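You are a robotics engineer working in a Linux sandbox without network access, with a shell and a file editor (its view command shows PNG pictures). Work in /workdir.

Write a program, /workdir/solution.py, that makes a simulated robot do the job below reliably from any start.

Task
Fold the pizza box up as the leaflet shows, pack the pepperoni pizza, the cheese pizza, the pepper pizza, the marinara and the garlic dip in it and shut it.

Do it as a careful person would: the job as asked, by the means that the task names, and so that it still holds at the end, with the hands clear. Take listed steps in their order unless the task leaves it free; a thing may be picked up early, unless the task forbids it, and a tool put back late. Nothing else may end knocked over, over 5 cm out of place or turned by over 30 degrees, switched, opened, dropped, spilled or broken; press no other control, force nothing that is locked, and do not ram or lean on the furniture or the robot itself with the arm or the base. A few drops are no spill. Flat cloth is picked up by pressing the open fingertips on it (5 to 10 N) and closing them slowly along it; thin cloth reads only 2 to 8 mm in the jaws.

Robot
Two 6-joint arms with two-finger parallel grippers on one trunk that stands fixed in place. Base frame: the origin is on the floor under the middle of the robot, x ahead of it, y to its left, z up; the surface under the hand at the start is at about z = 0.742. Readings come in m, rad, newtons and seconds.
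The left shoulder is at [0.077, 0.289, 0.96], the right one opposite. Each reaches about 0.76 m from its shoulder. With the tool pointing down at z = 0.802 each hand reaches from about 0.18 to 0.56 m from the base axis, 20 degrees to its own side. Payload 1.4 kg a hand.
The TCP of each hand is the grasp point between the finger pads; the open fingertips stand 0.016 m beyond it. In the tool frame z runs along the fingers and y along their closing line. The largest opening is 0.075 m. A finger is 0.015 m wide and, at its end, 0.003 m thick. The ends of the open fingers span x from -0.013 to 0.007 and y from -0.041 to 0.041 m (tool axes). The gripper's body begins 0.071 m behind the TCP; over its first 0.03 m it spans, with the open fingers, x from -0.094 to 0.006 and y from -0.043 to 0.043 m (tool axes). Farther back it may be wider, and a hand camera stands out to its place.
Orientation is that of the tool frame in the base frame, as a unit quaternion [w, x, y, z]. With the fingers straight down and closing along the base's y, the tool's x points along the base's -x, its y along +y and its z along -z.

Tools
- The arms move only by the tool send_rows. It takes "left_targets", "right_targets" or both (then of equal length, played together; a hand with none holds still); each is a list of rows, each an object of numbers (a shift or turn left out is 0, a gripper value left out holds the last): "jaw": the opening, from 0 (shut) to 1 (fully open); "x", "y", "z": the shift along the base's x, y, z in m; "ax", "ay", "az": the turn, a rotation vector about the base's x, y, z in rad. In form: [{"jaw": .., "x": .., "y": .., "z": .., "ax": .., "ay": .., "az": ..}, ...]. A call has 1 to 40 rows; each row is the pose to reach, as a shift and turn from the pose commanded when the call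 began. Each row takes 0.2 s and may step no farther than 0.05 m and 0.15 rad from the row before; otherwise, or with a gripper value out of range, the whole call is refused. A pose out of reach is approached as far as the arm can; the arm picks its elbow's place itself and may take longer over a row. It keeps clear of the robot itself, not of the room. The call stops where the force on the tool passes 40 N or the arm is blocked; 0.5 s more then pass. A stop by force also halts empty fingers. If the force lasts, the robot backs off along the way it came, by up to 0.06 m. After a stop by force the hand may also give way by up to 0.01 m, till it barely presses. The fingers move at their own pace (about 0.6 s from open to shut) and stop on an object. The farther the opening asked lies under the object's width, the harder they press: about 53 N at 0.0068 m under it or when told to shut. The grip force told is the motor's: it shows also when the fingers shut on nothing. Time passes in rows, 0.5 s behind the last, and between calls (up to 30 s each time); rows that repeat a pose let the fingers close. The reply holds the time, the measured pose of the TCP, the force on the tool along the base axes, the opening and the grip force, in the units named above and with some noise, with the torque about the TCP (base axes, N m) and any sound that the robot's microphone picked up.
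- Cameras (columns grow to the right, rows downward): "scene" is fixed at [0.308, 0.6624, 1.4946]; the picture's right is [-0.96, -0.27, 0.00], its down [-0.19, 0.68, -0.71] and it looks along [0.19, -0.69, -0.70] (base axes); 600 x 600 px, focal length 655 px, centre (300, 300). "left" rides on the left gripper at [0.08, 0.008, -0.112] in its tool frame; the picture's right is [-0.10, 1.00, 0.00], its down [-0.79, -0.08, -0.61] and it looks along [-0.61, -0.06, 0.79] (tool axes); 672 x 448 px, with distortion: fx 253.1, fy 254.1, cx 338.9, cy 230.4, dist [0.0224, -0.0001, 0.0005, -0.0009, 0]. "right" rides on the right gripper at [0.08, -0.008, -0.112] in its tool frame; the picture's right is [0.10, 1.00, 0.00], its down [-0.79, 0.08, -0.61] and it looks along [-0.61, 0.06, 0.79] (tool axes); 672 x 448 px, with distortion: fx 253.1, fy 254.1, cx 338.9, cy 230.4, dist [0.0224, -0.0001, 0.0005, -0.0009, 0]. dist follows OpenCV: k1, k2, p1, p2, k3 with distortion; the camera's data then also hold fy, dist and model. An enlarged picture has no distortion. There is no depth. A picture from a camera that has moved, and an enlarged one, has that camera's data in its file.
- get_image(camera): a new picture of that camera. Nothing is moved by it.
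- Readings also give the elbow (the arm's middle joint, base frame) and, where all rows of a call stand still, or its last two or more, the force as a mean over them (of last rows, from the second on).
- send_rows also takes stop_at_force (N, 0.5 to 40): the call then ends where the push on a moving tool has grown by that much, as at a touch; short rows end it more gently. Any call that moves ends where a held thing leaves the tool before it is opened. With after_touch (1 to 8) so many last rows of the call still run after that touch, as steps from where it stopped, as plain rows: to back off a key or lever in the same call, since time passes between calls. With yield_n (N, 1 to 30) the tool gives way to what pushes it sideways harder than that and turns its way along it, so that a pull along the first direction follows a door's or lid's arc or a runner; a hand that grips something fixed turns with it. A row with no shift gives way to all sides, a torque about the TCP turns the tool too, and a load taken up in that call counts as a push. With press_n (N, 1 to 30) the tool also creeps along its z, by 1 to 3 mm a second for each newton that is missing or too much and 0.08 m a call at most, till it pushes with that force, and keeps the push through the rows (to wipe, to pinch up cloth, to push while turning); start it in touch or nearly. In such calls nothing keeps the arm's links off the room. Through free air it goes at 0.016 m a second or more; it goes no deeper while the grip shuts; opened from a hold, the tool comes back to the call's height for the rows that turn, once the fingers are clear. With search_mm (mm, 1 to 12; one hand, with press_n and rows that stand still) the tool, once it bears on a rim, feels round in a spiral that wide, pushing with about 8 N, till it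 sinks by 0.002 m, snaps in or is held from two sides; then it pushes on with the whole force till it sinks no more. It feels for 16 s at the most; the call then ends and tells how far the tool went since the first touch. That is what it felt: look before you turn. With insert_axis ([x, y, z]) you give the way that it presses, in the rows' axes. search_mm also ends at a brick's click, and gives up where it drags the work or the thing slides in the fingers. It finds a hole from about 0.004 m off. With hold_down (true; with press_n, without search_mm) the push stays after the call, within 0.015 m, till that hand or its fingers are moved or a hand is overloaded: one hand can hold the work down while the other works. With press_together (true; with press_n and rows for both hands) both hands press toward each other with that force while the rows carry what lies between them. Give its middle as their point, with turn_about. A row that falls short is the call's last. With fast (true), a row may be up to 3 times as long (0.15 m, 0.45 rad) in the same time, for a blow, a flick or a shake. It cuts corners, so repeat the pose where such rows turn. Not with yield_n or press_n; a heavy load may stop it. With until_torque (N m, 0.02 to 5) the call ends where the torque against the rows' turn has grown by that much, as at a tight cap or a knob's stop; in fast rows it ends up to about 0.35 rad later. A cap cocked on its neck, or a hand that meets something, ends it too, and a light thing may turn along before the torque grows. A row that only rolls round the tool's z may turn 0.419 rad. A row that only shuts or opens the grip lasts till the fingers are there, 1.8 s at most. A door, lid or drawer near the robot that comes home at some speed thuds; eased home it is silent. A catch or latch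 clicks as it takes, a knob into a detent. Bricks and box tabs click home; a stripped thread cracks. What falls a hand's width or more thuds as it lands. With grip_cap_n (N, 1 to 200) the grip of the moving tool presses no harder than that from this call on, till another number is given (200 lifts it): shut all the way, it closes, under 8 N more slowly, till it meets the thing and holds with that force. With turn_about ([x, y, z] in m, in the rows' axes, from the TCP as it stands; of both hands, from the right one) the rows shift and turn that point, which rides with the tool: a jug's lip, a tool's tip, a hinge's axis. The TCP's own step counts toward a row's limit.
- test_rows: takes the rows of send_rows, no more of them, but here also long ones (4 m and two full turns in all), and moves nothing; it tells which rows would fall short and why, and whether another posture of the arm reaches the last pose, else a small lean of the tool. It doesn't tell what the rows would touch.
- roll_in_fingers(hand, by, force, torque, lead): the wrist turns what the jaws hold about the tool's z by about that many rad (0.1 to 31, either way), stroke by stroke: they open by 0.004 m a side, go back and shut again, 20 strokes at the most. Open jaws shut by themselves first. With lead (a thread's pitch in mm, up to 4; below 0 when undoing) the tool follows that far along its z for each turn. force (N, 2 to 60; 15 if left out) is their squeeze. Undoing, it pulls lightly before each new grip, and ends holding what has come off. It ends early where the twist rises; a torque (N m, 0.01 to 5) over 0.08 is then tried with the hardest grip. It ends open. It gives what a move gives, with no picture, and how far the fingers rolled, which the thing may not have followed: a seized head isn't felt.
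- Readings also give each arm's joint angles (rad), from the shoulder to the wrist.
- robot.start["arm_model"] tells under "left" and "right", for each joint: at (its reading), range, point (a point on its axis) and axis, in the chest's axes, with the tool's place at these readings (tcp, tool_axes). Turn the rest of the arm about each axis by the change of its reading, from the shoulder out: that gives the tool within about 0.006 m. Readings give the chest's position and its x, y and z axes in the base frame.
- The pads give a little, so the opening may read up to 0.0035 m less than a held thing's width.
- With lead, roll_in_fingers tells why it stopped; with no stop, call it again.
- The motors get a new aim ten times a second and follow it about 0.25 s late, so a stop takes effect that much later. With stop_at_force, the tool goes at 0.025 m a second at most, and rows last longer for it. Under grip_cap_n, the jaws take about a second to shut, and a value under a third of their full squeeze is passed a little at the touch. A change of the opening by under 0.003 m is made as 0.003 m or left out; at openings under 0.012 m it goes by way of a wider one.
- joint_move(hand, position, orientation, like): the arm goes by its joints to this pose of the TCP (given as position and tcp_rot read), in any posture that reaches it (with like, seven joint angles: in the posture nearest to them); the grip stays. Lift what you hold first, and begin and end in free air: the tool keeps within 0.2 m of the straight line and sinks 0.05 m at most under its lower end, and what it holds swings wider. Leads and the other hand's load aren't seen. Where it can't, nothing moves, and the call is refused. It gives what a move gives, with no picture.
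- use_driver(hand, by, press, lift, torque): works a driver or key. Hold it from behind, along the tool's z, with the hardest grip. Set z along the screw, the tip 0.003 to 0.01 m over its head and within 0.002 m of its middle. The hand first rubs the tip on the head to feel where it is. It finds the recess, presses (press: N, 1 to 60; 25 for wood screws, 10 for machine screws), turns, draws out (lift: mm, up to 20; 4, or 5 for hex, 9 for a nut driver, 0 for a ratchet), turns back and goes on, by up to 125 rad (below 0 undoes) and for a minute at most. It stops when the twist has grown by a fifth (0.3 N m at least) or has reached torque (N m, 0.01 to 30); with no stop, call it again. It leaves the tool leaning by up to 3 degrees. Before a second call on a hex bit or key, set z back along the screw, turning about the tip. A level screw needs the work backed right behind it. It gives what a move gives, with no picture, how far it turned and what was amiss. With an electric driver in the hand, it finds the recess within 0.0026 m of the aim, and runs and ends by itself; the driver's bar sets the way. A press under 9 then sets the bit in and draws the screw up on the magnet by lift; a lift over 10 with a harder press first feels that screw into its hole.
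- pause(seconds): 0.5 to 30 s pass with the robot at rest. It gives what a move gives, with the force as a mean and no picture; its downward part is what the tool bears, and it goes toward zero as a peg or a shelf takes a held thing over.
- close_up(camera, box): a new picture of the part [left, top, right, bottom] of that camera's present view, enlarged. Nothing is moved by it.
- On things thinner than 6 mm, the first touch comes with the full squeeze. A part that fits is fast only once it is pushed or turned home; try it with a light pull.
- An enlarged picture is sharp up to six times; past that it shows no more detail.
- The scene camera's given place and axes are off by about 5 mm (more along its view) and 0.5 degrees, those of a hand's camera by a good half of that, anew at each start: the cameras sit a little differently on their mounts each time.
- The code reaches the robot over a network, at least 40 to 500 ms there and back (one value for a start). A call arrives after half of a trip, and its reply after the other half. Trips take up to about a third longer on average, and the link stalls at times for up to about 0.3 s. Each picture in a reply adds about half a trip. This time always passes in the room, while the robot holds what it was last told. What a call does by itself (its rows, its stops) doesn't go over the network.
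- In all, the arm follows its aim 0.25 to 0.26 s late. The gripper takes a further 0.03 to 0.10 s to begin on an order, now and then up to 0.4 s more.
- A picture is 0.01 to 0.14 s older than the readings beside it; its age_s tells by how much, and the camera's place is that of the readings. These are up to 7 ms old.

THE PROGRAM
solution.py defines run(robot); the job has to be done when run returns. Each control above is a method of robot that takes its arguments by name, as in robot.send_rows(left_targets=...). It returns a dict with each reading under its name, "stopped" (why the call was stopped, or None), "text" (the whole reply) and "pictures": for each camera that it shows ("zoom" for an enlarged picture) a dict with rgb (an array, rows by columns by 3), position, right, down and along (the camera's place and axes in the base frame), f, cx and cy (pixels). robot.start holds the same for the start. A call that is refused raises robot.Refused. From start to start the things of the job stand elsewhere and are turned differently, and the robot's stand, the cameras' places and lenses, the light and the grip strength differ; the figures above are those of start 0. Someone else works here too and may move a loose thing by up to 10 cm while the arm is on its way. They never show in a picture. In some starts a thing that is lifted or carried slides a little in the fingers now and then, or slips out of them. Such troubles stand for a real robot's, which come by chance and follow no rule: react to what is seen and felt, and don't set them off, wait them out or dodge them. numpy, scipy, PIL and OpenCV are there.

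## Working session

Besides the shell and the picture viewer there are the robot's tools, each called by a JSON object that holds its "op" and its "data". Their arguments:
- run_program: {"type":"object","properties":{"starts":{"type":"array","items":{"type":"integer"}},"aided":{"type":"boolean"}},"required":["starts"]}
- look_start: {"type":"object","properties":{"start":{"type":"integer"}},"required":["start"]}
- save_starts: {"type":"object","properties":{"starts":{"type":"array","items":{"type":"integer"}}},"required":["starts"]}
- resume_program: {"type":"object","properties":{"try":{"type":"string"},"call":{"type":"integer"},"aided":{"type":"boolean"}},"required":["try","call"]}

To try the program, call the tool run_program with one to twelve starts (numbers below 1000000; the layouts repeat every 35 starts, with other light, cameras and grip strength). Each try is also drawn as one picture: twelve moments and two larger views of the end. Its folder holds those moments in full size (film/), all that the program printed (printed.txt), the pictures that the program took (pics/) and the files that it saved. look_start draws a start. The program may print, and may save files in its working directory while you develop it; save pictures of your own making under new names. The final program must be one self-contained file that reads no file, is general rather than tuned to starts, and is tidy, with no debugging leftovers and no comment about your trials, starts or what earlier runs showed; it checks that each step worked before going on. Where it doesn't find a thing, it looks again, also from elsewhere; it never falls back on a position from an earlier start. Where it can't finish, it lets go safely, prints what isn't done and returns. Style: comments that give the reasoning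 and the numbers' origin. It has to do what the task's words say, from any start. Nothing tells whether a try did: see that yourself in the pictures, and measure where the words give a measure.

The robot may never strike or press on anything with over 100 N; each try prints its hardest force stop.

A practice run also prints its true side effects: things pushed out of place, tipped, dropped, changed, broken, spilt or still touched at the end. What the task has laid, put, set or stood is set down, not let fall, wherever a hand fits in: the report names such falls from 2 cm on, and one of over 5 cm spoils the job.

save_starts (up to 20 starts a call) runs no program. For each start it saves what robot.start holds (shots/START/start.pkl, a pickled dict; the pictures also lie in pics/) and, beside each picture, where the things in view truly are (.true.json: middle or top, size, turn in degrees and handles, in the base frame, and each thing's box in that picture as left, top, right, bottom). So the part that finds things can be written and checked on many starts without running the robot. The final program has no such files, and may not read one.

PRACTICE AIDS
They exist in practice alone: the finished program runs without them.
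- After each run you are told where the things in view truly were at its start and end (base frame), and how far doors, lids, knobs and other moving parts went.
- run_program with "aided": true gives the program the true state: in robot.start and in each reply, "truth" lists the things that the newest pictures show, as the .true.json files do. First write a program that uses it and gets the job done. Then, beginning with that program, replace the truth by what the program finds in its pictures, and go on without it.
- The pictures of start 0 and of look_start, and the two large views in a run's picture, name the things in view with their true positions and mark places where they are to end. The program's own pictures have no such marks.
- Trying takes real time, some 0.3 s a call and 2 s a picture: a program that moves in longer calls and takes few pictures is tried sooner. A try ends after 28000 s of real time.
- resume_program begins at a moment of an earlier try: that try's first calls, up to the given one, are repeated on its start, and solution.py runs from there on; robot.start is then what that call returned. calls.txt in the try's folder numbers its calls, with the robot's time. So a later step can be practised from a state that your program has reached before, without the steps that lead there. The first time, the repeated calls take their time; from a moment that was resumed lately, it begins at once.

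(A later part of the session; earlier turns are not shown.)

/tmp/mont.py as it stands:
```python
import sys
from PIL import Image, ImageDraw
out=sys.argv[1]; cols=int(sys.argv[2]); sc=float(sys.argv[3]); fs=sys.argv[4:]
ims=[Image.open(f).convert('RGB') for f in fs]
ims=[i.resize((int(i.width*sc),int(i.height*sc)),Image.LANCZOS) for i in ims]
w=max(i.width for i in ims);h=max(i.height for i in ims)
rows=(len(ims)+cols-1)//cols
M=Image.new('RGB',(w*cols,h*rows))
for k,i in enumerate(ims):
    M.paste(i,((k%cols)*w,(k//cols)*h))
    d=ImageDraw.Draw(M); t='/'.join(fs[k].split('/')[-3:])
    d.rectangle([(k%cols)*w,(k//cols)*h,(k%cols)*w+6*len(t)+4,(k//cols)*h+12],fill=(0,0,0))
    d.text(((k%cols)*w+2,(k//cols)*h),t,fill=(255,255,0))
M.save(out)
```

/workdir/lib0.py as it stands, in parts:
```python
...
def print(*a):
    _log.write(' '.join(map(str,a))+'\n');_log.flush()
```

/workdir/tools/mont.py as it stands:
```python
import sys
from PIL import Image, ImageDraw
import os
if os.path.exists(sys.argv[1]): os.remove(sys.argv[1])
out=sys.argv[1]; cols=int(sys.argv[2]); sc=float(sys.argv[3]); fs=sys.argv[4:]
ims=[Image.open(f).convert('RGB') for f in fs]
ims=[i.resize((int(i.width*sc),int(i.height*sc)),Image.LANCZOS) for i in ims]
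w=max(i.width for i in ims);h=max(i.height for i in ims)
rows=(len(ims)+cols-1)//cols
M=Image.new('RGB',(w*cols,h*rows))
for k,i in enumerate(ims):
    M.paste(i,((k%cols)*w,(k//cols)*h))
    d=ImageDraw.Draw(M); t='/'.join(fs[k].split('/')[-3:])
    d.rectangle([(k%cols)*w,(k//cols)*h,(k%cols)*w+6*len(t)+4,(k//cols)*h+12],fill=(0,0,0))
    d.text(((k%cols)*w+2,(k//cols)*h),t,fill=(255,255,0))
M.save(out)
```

```bash
cd /workdir; ls runs/077_start4/snap_8*; python3 tools/mont.py /tmp/m.png 2 1 runs/077_start1/snap_821.jpg runs/077_start12/snap_932.jpg $(ls runs/077_start4/snap_80* | tail -1) runs/077_start4/snap_825.jpg; V=LOST W=190 tools/lg 077_start4 16 17 | sed -E 's/ rot \[[^]]*\]//; s/ F \[[^]]*\]//' | head -19 | tail -13
```

```text
runs/077_start4/snap_825.jpg
runs/077_start4/snap_838.jpg
runs/077_start4/snap_843.jpg
runs/077_start4/snap_887.jpg
#781 work [0.5 -0.9 0.7] l tip [179.3 40.7 107.1] err [-1.6 -0.3 4.7] gap 74.2/0.2 T R=90 box=(370 -183 742 y10 t0)
#785 work [0.1 -1. 0.2] l tip [92.6 51.7 159.3] err [-0.5 -0.5 -0.8] gap 74.2/0.1 T lid=4
#791 work [-1.4 -1.4 0.1] l tip [-0.7 59.7 156.5] err [1.3 1.7 -2.8] gap 74.5/0.6 T lid=18 box=(366 -181 742 y12 t0)
#793 work [-1. -1.9 -0.6] l tip [-43.4 56.4 135.1] err [-0. -1.6 3.3] gap 74.2/0.5 T lid=43
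 snap 794 
#798 work [0.2 -0.7 -2.2] l tip [-58.3 60.7 109.8] err [2.2 2.7 -1.2] gap 74.5/0.9 T lid=58 rf=88 box=(364 -181 742 y13 t0)
 snap 799 
 look 800_left q=0.66/0.64back,lid/0.64back,lid,lip E top=82(87) inner=97(92) lid=63(58) lip=-48(50) dbox=[2.8 1.4 -1.7 -0.7] 
 look 802_right q=0.99 E top=82(87) inner=97(92) back=86(90) lid=63(58) lip=-48(51) lbe=84(90) T back=90 lbe=90 lip=51 rbe=90
MARK swung call 803 t 2735.70
#807 stop r tip [88.8 36.5 -0.6] err [-2.7 -1.2 -0.8] gap 0.0/38.8 T lid=60 box=(364 -181 742 y12 t0)
#812 work [-0.7 -1.6 -1. ] l tip [-31. 57.4 122.7] err [-0.8 -0.6 1.6] gap 59.4/0.0 T lid=62 box=(363 -181 742 y12 t0)
#817 work [3.2 -1.4 -2. ] l tip [-26.1 58.4 93.2] err [-5. 0.4 0.5] gap 59.8/1.5 T lid=72 lip=56ls: cannot access 'runs/077_start4/snap_80*': No such file or directory
```

View /tmp/m.png

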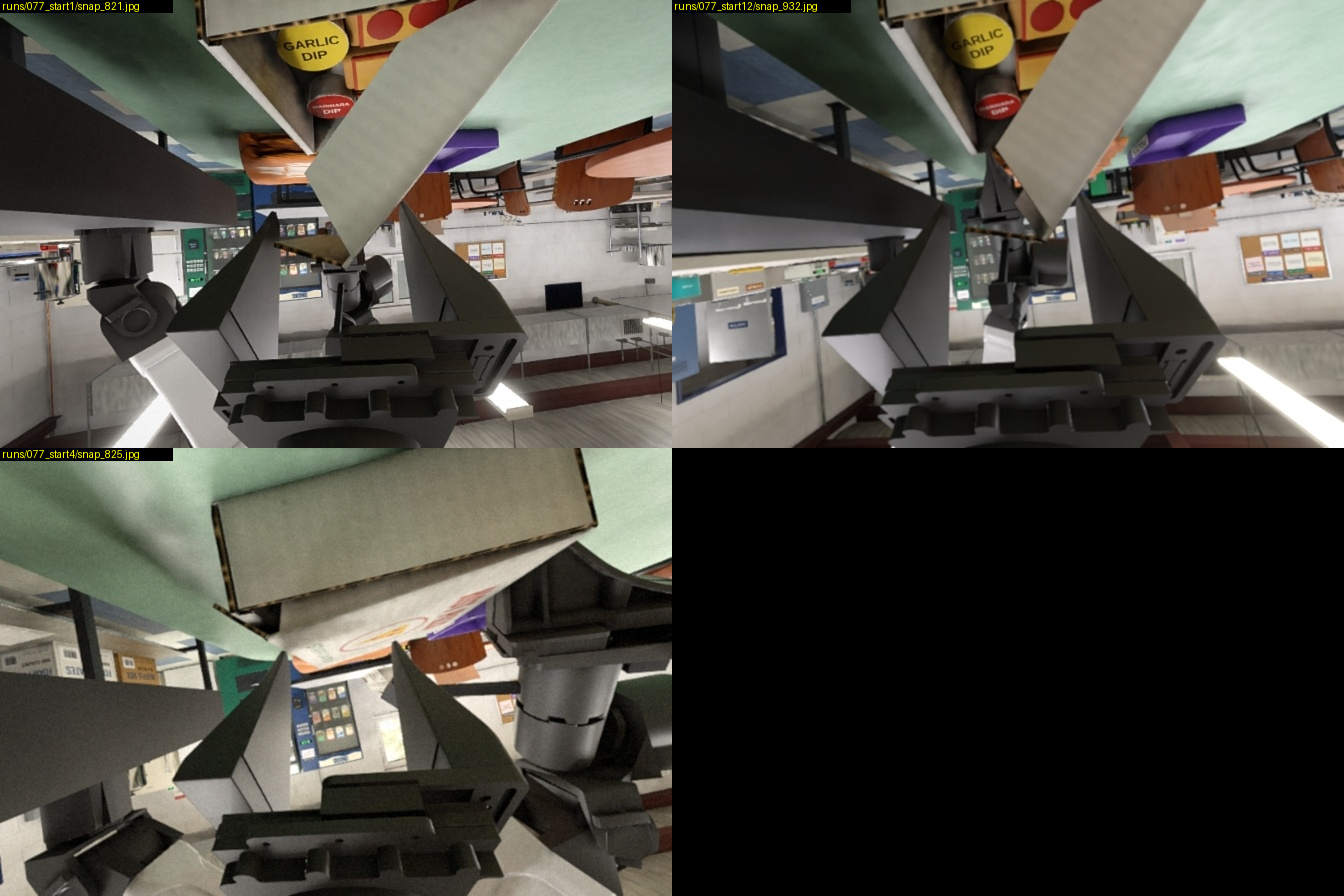

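```bash
cd /workdir; cat > tools/shs.py <<'E'
# shs.py run : wall and flap angles during each shutting
import sys,glob,re
for d in sorted(glob.glob(f'/workdir/runs/{sys.argv[1]}_start*')):
    S={};out=[];on=False
    for l in open(d+'/log.txt'):
        if ' T ' in l: S.update(re.findall(r'(\w+)=(-?\d+)\b',l.split(' T ')[-1].split('box=')[0]))
        if l.startswith('shut '): on=True;out.append(f"| {l.split()[2][0]} R{S['R']} rf{S['rf']} L{S['L']} lf{S['lf']} lip{S['lip']}");k=0
        elif on and 'snap' in l:
            k+=1
            if k==1: out.append(f"> R{S['R']} rf{S['rf']}")
            out.append(f"{S['lid']}/{S['lip']}")
        elif on and l.startswith('TROUBLE'): out.append('T')
    print(d.split('start')[1],*out)
E
python3 tools/shs.py 077; for s in 1 2 12; do V=LOST W=150 tools/lg 077_start$s 7 9 | grep -E "fold_path|over"; done; V=LOST W=150 tools/lg 077_start9 9 10 | grep -v lifted | tail -9; V=LOST W=150 tools/lg 077_start3 9 10 | tail -4
```

```text
1 | l R90 rf88 L90 lf92 lip64 > R92 rf88 40/64 41/64 T
10 | l R89 rf88 L89 lf91 lip63 > R90 rf88 44/63 58/63 81/97 84/86 84/86
11 | l R89 rf88 L89 lf92 lip65 > R89 rf88 42/65 60/65 80/92 83/86 83/86
12 | l R89 rf88 L89 lf85 lip66 > R92 rf88 40/66 41/66 T | l R92 rf87 L89 lf85 lip65 > R92 rf87 40/65 41/65 T
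14 | l R89 rf88 L89 lf92 lip62 > R90 rf88 44/62 59/62 81/95 82/87 93/86
2 | l R90 rf88 L89 lf91 lip64 > R90 rf88 43/64 60/64 80/104 85/86 85/85
3 | l R89 rf88 L89 lf92 lip64 > R90 rf88 43/64 59/64 80/100 86/87 86/87
4 | l R89 rf87 L89 lf92 lip50 > R90 rf87 43/50 58/50 84/49 85/45 84/50 | l R90 rf87 L89 lf92 lip61 > R91 rf88 58/61 T
5 | l R89 rf88 L89 lf91 lip64 > R89 rf88 42/64 58/64 81/101 82/87 93/87
6 | l R90 rf88 L90 lf92 lip62 > R91 rf88 42/62 59/62 80/98 86/86 86/86
8 | l R89 rf88 L89 lf91 lip64 > R90 rf88 43/64 59/64 76/103 78/88 78/87
9 | l R89 rf88 L89 lf92 lip36 > R92 rf88 40/36 41/36 T | l R89 rf86 L89 lf92 lip37 > R89 rf86 44/37 60/37 88/36 87/30 84/30
chose right 7.2 fold_path (left flap (0 42 0 0 14 52) 155 {}) None
#482 over r tip [198.7 60.8 13.8] err [-1. -0.6 2. ] rot [-0.5 0.4 -0.1] F [0.5 0. 1.1] gap 2.3/35.2 T lf=153 box=(252 -148 735 y-4 t0)
chose right 13.5 fold_path (right flap (0 42 12 180 20 42) 149 {}) None
#524 over r tip [199.3 -66.3 10.4] err [-4.6 1.1 -1.2] rot [0.3 -0. -1. ] F [-2.1 -2.1 1.3] gap 2.3/35.3 T rf=148 box=(249 -139 736 y-4 t0)
chose right 7.2 fold_path (left flap (0 42 0 0 14 54) 155 {}) None
#475 over r tip [200. 60.3 12.5] err [0.2 -1.1 0.6] rot [-1.1 0.2 0.1] F [-2. 1. 1.8] gap 2.3/35.0 T lf=152 box=(265 -196 736 y2 t0)
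chose right 13.5 fold_path (right flap (0 42 12 180 20 41) 149 {}) None
#522 over r tip [205.4 -65. 12.2] err [1.5 2.5 0.6] rot [1. -0.7 -0.1] F [-1.2 -2.9 1.1] gap 2.3/34.3 T rf=147 box=(263 -176 736 y1 t1)
chose right 17.1 fold_path (left flap (-15 42 -28 0 20 45) 149 {}) None
#516 over r tip [191.6 63.4 24.7] err [-2.3 -2.4 7.2] rot [-0.3 0.2 -0.2] F [0.9 0.3 0.5] gap 2.2/34.1 T back=0 lf=144 box=(250 -30 746 y-5 t4)
chose left 16.0 fold_path (right flap (15 42 28 180 20 43) 149 {}) None
#557 over l tip [191.4 -65.2 21.3] err [-2.5 0.6 4.3] rot [0.4 0.5 0.4] F [-0.7 -0.4 1.2] gap 2.2/34.6 T rf=145 box=(250 -17 746 y-8 t4)
chose left 15.5 fold_path (right flap (0 42 20 180 20 12) 149 {}) None
#574 over l tip [204.9 -61.3 13.9] err [-1.2 5.5 -2.8] rot [0.8 1.2 0.2] F [-0.5 -0.5 1.5] gap 2.2/34.7 T back=0 rf=148 box=(248 -19 742 y-8 t2)
chose right 1.7 prise_path (lip 27 50 0 180 2) None
 look 508_right q=0.92 T lip=37
 look 510_right q=0.76/0.84lip E top=82(86) inner=97(93) 
chose right 6.0 fold_path (lip (0 43 0 180 14 0) 112 {}) None
 look 514_right q=0.86 E top=82(86) inner=97(93) 
chose right 8.5 fold_path (lip (0 43 0 180 14 0) 112 {}) None
TROUBLE fold the lid's front flap the right hand has missed the card
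 look 530_right q=0.86 E top=82(86) inner=97(93) 
JOB fold the lid's front flap #0 -> 123
chose right 3.4 fold_path (lip (0 43 0 0 17 54) 112 {}) None
#522 over r tip [260. 3.9 24.6] err [-0.3 3.9 0.5] rot [0.3 0.1 0.3] F [1.5 0.8 -0.1] gap 2.3/34.0 T lip=110 box=(241 -95 751 y-1 t0)
 look 526_right q=0.89 E top=82(87) inner=97(92) dbox=[-4.5 -2.5 -0.7 -0.1] T box=(242 -97 750 y0 t0)
JOB fold the lid's front flap #0 -> 123
```

```bash
cd /workdir
python3 tools/mont.py /tmp/m.png 2 1 runs/077_start3/fit_526_right.jpg runs/077_start9/fit_510_right.jpg runs/077_start4/fit_897_right.jpg runs/077_start9/fit_864_left.jpg
```

```text
(no output)
```

View /tmp/m.png

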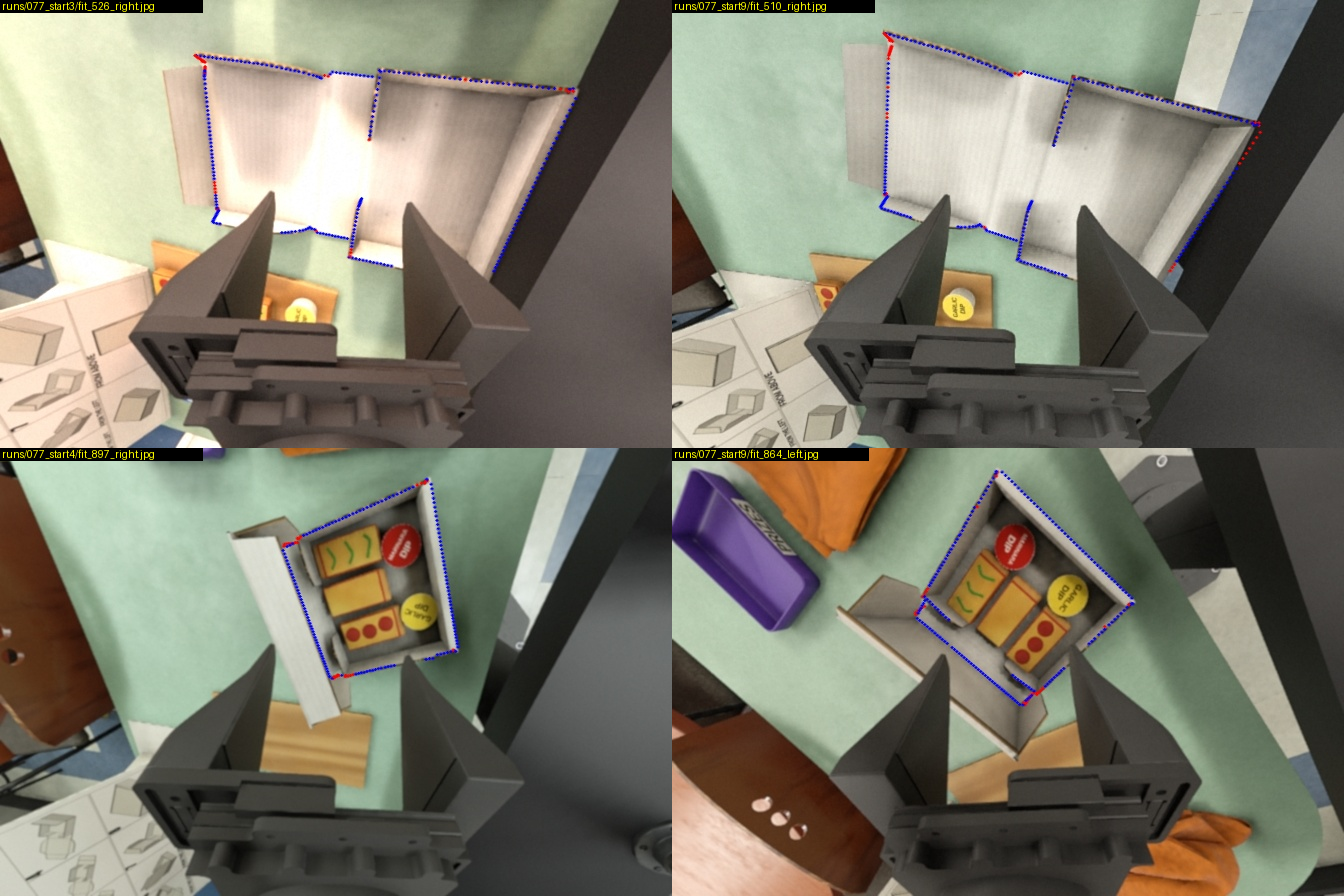

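```bash
cd /workdir; sed -n '/def find_edges/,/def fingertip/p' src/05_view.py; grep -n "lip=[0-9]" runs/077_start4/log.txt | grep " T .*lip=" | sed -E 's/ rot \[[^]]*\]//; s/ F \[[^]]*\]//; s/  */ /g' | cut -c1-150 | sed -n 4,8p;  grep -n "MARK 1[0-6]" runs/077_start4/log.txt | tr '\n' ' '
```

```text
    def find_edges(self):
        """Edges with normals that point off the card.

        The darkest colour channel, less the excess of green, is high on white card and low on
        the table, on the card's brown cut faces and on anything coloured.
        """
        image = cv2.GaussianBlur(self.rgb.astype(np.float32), (0, 0), 0.8)
        green = np.maximum(image[..., 1] - (image[..., 0] + image[..., 2]) / 2, 0)
        white = np.log(np.maximum(image.min(2) - green, 0) + 60)
        gx, gy = cv2.Sobel(white, -1, 1, 0) / 8, cv2.Sobel(white, -1, 0, 1) / 8
        rows, columns = np.nonzero(cv2.Canny(np.int16(gx * 1e4), np.int16(gy * 1e4), 120, 240, L2gradient=True))
        normals = -unit(np.c_[gx[rows, columns], gy[rows, columns]])
        pixels = np.c_[columns, rows].astype(float)
        before, peak, after = (map_coordinates(np.hypot(gx, gy), (pixels + k * normals).T[::-1], order=1,
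                                               mode="nearest") for k in (-1, 0, 1))
        offset = 0.5 * (before - after) / np.minimum(before - 2 * peak + after, -1e-6)
        edges = np.c_[pixels + normals * np.clip(offset, -0.7, 0.7)[:, None], self.NORMAL_WEIGHT * normals]
        # Shading on card stays under this slope. Stronger edges are filed a second time, far from the rest.
        strong = edges[peak > 0.06]
        self.tree = cKDTree(np.r_[np.c_[edges, np.zeros(len(edges))], np.c_[strong, np.full(len(strong), 1000)]])

    def nearest(self, pixels, normals, strong, reach):
        """Distance across to the nearest edge of like direction and strength, and whether one is in reach."""
        kind = np.broadcast_to(np.c_[self.NORMAL_WEIGHT * normals, 1000 * strong], (*pixels.shape[:-1], 3))
        distance, index = self.tree.query(np.concatenate([pixels, kind], -1), distance_upper_bound=reach)
        found = np.isfinite(distance)
        across = np.sum((self.tree.data[np.where(found, index, 0), :2] - pixels) * normals, -1)
        return np.where(found, across, 0), found

    def fingertip(self, guess):
164: look 522_right q=0.45/0.44back,lid/0.45/0.44back,lid LOST T lip=47
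168:#532 over r tip [261.6 2.6 19.5] err [-0. 2.6 -0.7] gap 2.5/29.0 T lid=4 lip=106 rbe=87 box=(250 -190 742 y2 t0)
189: look 577_left q=0.89 E lip=-19(62) T lip=62
200: look 621_left q=0.83 E lip=-42(50) T lbe=87 lid=0 lip=50
296: look 802_right q=0.99 E top=82(87) inner=97(92) back=86(90) lid=63(58) lip=-48(51) lbe=84(90) T back=90 lbe=90 lip=51 rbe=90
171:MARK 10 call 537 t 2031.30 202:MARK 11 call 622 t 2281.30 216:MARK 12 call 643 t 2339.40 233:MARK 13 call 678 t 2434.30 251:MARK 14 call 711 t 2515.80 268:MARK 15 call 740 t 2603.00 281:MARK 16 call 760 t 2655.10 
```

```bash
cd /workdir && wc -l src/* && cat src/11_lid.py
```

```text
    94 src/01_geom.py
   132 src/02_box.py
    61 src/03_arm.py
    89 src/04_solids.py
    75 src/05_view.py
   339 src/06_belief.py
    56 src/07_find.py
   468 src/08_motion.py
   261 src/09_fold.py
   170 src/10_front.py
   203 src/11_lid.py
   169 src/12_food.py
   168 src/13_pack.py
    87 src/14_main.py
   106 src/dev.py
  2478 total


# ---------------------------------------------------------------------------------------------
# The lid. It takes about 1 N, and so does sliding the box, so the other hand always holds against.
# ---------------------------------------------------------------------------------------------

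def lid_step(belief, side, rotation, radius, back, lid, force=0.0, spare=0.0):
    """Shut fingers that reach in from one side and touch the lid's outer face, so far from its crease."""
    folds = {"back": back, "lid": lid}
    panel = belief.panel("lid", folds)
    frame = pose(apply(panel, (HALF_X + WALL + radius, side * 60, 0)), belief.box[:3, :3])
    step = fingers_at(frame, (0, 0, 0), rotation, folds=folds)
    points = apply(inverse(panel) @ step.tool, hand_points(0))
    depth = points[side * points[:, 1] < HALF_Y, 2].max() + CARD / 2 + spare
    return step._replace(tool=pose(-depth * panel[:3, 2]) @ step.tool, push=np.r_[force * panel[:3, 2], 0, 0, 0])


def side_options(belief, path):
    return {hand: [(abs(lean - 55) / 5 + abs(ahead) / 10, partial(path, belief, side, leaning(side * (ahead - 90), lean)))
                   for lean, ahead in itertools.product((45, 55, 62), (0, 15, -20))]
            for hand, side in zip(HANDS, (1, -1))}


def raise_path(belief, side, rotation):
    """The finger comes down to the lid's crease as soon as there is room, so that the back wall's crease takes the bend."""
    def step(back, **more):
        return lid_step(belief, side, rotation, np.clip(62 / sin(max(back, 5)) - WALL, 0, 125), back, belief["lid"], **more)

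    under, free = step(belief["back"], spare=12), step(50, spare=12)
    up = [step(back, force=2) for back in spaced(belief["back"], 90)]
    return [drawn_back(under, 55), under], up, [step(75), step(60), free, drawn_back(free, 55)]


def raise_lid(cell):
    belief = cell.belief
    hand, make = approach(cell, 340, 50, side_options(belief, raise_path), ("back", "lid", "left flap", "right flap"), held=ON_BASE)
    near, up, leave = make()
    cell.move(hand, near, speed=60)
    cell.work(hand, up, stride=12, most=8)
    cell.wait(SETTING)
    snap(cell,r=250)    # DEV
    cell.move(hand, leave, speed=70)
    belief.box_may_slide(4)
    belief.assume("back", 48, 10)
    belief.loosen("lid", 3)
    cell.inspect(hand)


def side_hold_path(belief, side, ahead, lean):
    """The slanted edges of the shut fingers lie across the top of a side wall."""
    point = apply(belief.box, (-51, side * HALF_Y, WALL))
    rotation = belief.box[:3, :3] @ rz(side * (ahead - 90)) @ ry(-lean) @ rz(180) @ DOWN
    step = Step(pose(point, rotation) @ pose((16, 0, -4)), 0)
    return [raised(step, 50), raised(step, 5)], [bearing_on(step, point, belief.box[:3, :3] @ (0, -side, -15))]


def backstop_path(belief, side, lean, heading, aside):
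    """Shut fingers stand on the table and back the lid's crease, about in line with the finger that tucks the lip in."""
    rotation = rx(side * lean) @ rz(side * heading)
    points = (SHUT_FINGERS - TIP) @ (rotation @ DOWN).T
    lowest = points[:, 2].min()
    x, y, _ = min(points[points[:, 2] < lowest + WALL + CARD], key=lambda point: point[0] - point[2] / 20)
    step = fingers_at(belief.box, (HALF_X + 5 - x, side * (58 - aside) - y, -CARD / 2 - lowest), rotation, folds={"back": 93, "lid": 52})
    away = step._replace(tool=pose(12 * belief.box[:3, 0]) @ step.tool)
    return [raised(away, 75), raised(away, 10), raised(step, 5)], [bearing_on(step, apply(step.tool, TIP), (0, 0, -20))]


def astride_step(belief, side, lean, back, lid, radius, gap=OPEN - 1, roll=0.0, spare=0.0, force=0.0, tuck=0.0):
    """Open jaws that reach in from one side, with the rear finger on the lid's outer face so far from its crease.

    While the lid leans back, the hand is twisted along with it. A roll lowers the front finger.
    """
    folds = {"back": back, "lid": lid}
    panel, twist = belief.panel("lid", folds), max(90 - back - lid, 0)
    rotation = belief.box[:3, :3] @ ry(-roll) @ rz(-side * 90) @ ry(-lean - (53 - lean) * twist / 50) @ rz(side * twist) @ DOWN
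    tool = pose(apply(panel, (HALF_X + WALL + radius, side * 58, 0)), rotation) @ pose(-TIP - (0, side * gap / 2, 0))
    x, y, z = apply(inverse(panel) @ tool, (FINGER_POINTS + (0, gap / 2, 0)) * (1, side, 1)).T
    depth = z[(side * y < HALF_Y) & (x < HALF_X + WALL + LID + 2)].max() + CARD / 2 + spare
    depth += twist / 8    # the corner of a leaning lid meets the pad first
    return Step(pose(-depth * panel[:3, 2]) @ tool, gap, np.r_[force * panel[:3, 2] + tuck * belief.box[:3, 0], 0, 0, 0], folds=folds)


def shut_path(belief, side, lean):
    """The rear fingertip swings the lid over. The front one passes round the lip's edge, and then tucks the lip in."""
    step, back, lid = partial(astride_step, belief, side, lean), belief["back"], belief["lid"]

    def on_lip(lid, lip, slack=0.0, **more):
        """The fingertips, 60 mm apart, close a triangle with the lid and 22 mm of the lip."""
        drop = math.degrees(math.asin(22 * sin(lip) / 60))
        return step(87, lid, LID + 22 * cos(lip) - 60 * cos(drop), 60 + slack, lid - 93 + drop, **more)

    behind = step(back, lid, 100, spare=10)
    swing = [step(*angles, radius, force=1) for *angles, radius in ((back, lid, 100), (70, lid + 5, 112), (88, 25, 118), (88, 50, 118))
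             if sum(angles) >= back + lid]
    # The lip has to pass the inner wall while the lid is still 20 degrees open. It is let go
    # before the hand rolls back, or it would cling to the pad and lift the lid again.
    tuck = [on_lip(66, belief["lip"], force=1), on_lip(68, 108, spare=2, force=1, tuck=3), on_lip(81, 108, spare=2, force=1, tuck=3)]
    press = [on_lip(81, 108, 9, force=1.5), step(87, 84, 82, roll=-2, force=2), step(87, 95, 90, roll=-9, force=2.5)]
    return [drawn_back(behind, 65), behind], swing, [step(87, 66, 118, roll=-5, force=1)], tuck, press


def plan_shutting(cell, limit=Cell.TOO_TIGHT):
    """The cost, the hand that pushes, and what makes its path and the other hand's two."""
    belief, plans = cell.belief, [(np.inf, None, None, None, None)]
    for hand, side in zip(HANDS, (1, -1)):
        def beside(steps, touching, options):
            planner = Planner(cell, OTHER[hand], touching, [belief.joints_for(hand, step.tool) for step in steps])
            return planner.best(options, limit=limit)

        cost, _, push, _ = cell.choose([(abs(lean - 49) / 5, partial(shut_path, belief, side, lean)) for lean in (39, 44, 49)],
                                       ("lid", "lip", hand + " flap"), [hand], limit=limit)
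        if push:
            _, swing, lower, tuck, press = push()
            more, hold = beside(swing, [OTHER[hand]], [(ahead / 15 + (40 - lean) / 4, partial(side_hold_path, belief, -side, ahead, lean))
                                                       for ahead, lean in itertools.product((0, 15, 30), (33, 40))])
            most, stop = beside(lower + tuck + press, (),
                                [(lean / 15 + (aside / 12) ** 2, partial(backstop_path, belief, side, lean, heading, aside))
                                 for lean, heading, aside in itertools.product((5, 12, 20, 30), range(-90, 91, 15), (22, 33, 44))])
            plans.append((cost + more + most, hand, push, hold, stop))
    return min(plans, key=lambda plan: plan[0])


def push_lid(cell, hand, steps, stride):
    """Too gently to dent food that a flap might come down on."""
    cell.work(hand, steps, stride, most=3, grip_cap_n=20)
    snap(cell,cam=hand)    # DEV
    if np.linalg.norm(cell.arms[hand].lag()) > 12:
        raise Trouble("the lid is stuck")


def swing_and_tuck(cell, hand, push, hold, stop):
    belief, other, place = cell.belief, OTHER[hand], cell.belief["box"][:2]
    (over, on), (near, swing, lower, _, _) = hold(), push()
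    cell.move(other, over + on, speed=50, rest=2)
    cell.go(hand, near[0])
    cell.settle(hand, near[:1])
    cell.move(hand, near, speed=60)
    push_lid(cell, hand, swing, 30)
    cell.move(other, [over[1], drawn_back(over[1], 80)], speed=50)
    push_lid(cell, hand, lower, 15)
    for name, angle in lower[-1].folds.items():
        belief.assume(name, angle, 2)
    belief.box_may_slide(4)
    belief.see_box(cell.picture(hand), 0.6)
    if not cell.arrive(other, stop()[0][0], belief["box"][:2], True) or np.linalg.norm(belief["box"][:2] - place) > 15:
        raise Trouble("the box has slid away")
    mark(cell,'swung')    # DEV
    (behind, down), (_, _, _, tuck, press) = stop(), push()
    cell.settle(other, behind[:1])
    cell.move(other, behind + down, speed=50, rest=2)
    show(cell,other,'stop')    # DEV
    push_lid(cell, hand, tuck, 10)
    push_lid(cell, hand, press, 10)
    cell.wait(2 * SETTING)
    cell.move(other, behind[::-1], speed=50)
    cell.move(hand, [raised(press[-1], 12)], speed=10)
    snap(cell,cam=hand)    # DEV
    cell.move(hand, [drawn_back(raised(press[-1], 12), 90)], speed=60)


def press_path(belief, rotation):
    step = fingers_at(belief.box, (-40, 0, WALL), rotation, push=(0, 0, -4))
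    return [raised(step, 110), raised(step, 55)], [raised(step, 0), step]


def press_lid(cell):
    """For a lid that has its flaps in but stands ajar."""
    options = [(abs(lean) / 10, partial(press_path, cell.belief, ry(-lean))) for lean in (0, -10, 15, 30)]
    hand, make = cell.reach_for(options, ("lid", "lip"))
    near, down = make()
    cell.move(hand, near + down, speed=30)
    cell.wait(2 * SETTING)
    cell.move(hand, (near + down)[::-1], speed=15)
    return hand


def shut_lid(cell, attempt):
    belief = cell.belief
    if belief["back"] + belief["lid"] > 163 and belief["lip"] > 78:
        hand = press_lid(cell)
    else:
        places = [in_lane(cell, x, yaw) for x in (350, 325, 375) for yaw in (20, 10, 0, 30, -20)]
        make_room(cell, places, partial(plan_shutting, cell), 60)
        cost, hand, push, hold, stop = plan_shutting(cell)
        note('shut',cost,hand,[brief(m.args[1:]) for m in (push,hold,stop) if m])    # DEV
        if cost > cell.TOO_TIGHT:
            raise Trouble("the arms have no room to shut the lid")
        cell.park(hand)
        if not cell.arrive(OTHER[hand], hold()[0][0], belief["box"][:2], True):
            raise Trouble("the box has moved")
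        try:
            swing_and_tuck(cell, hand, push, hold, stop)
        except Trouble:
            cell.let_go(200)
            belief.assume("back", 50, 12)
            belief.assume("lid", 40, 20)
            belief.see_box(cell.close_up(apply(belief.box, (40, 0, 80)), 250), 0.6)
            raise
    belief.box_may_slide(6)
    for name, angle in (("back", 86), ("lid", 93), ("lip", 86)):
        belief.assume(name, angle, 3)
    belief.see_box(cell.close_up(apply(belief.box, (40, 0, 80)), 250), 0.6)    # before a hand passes over it
    cell.inspect(hand)
```

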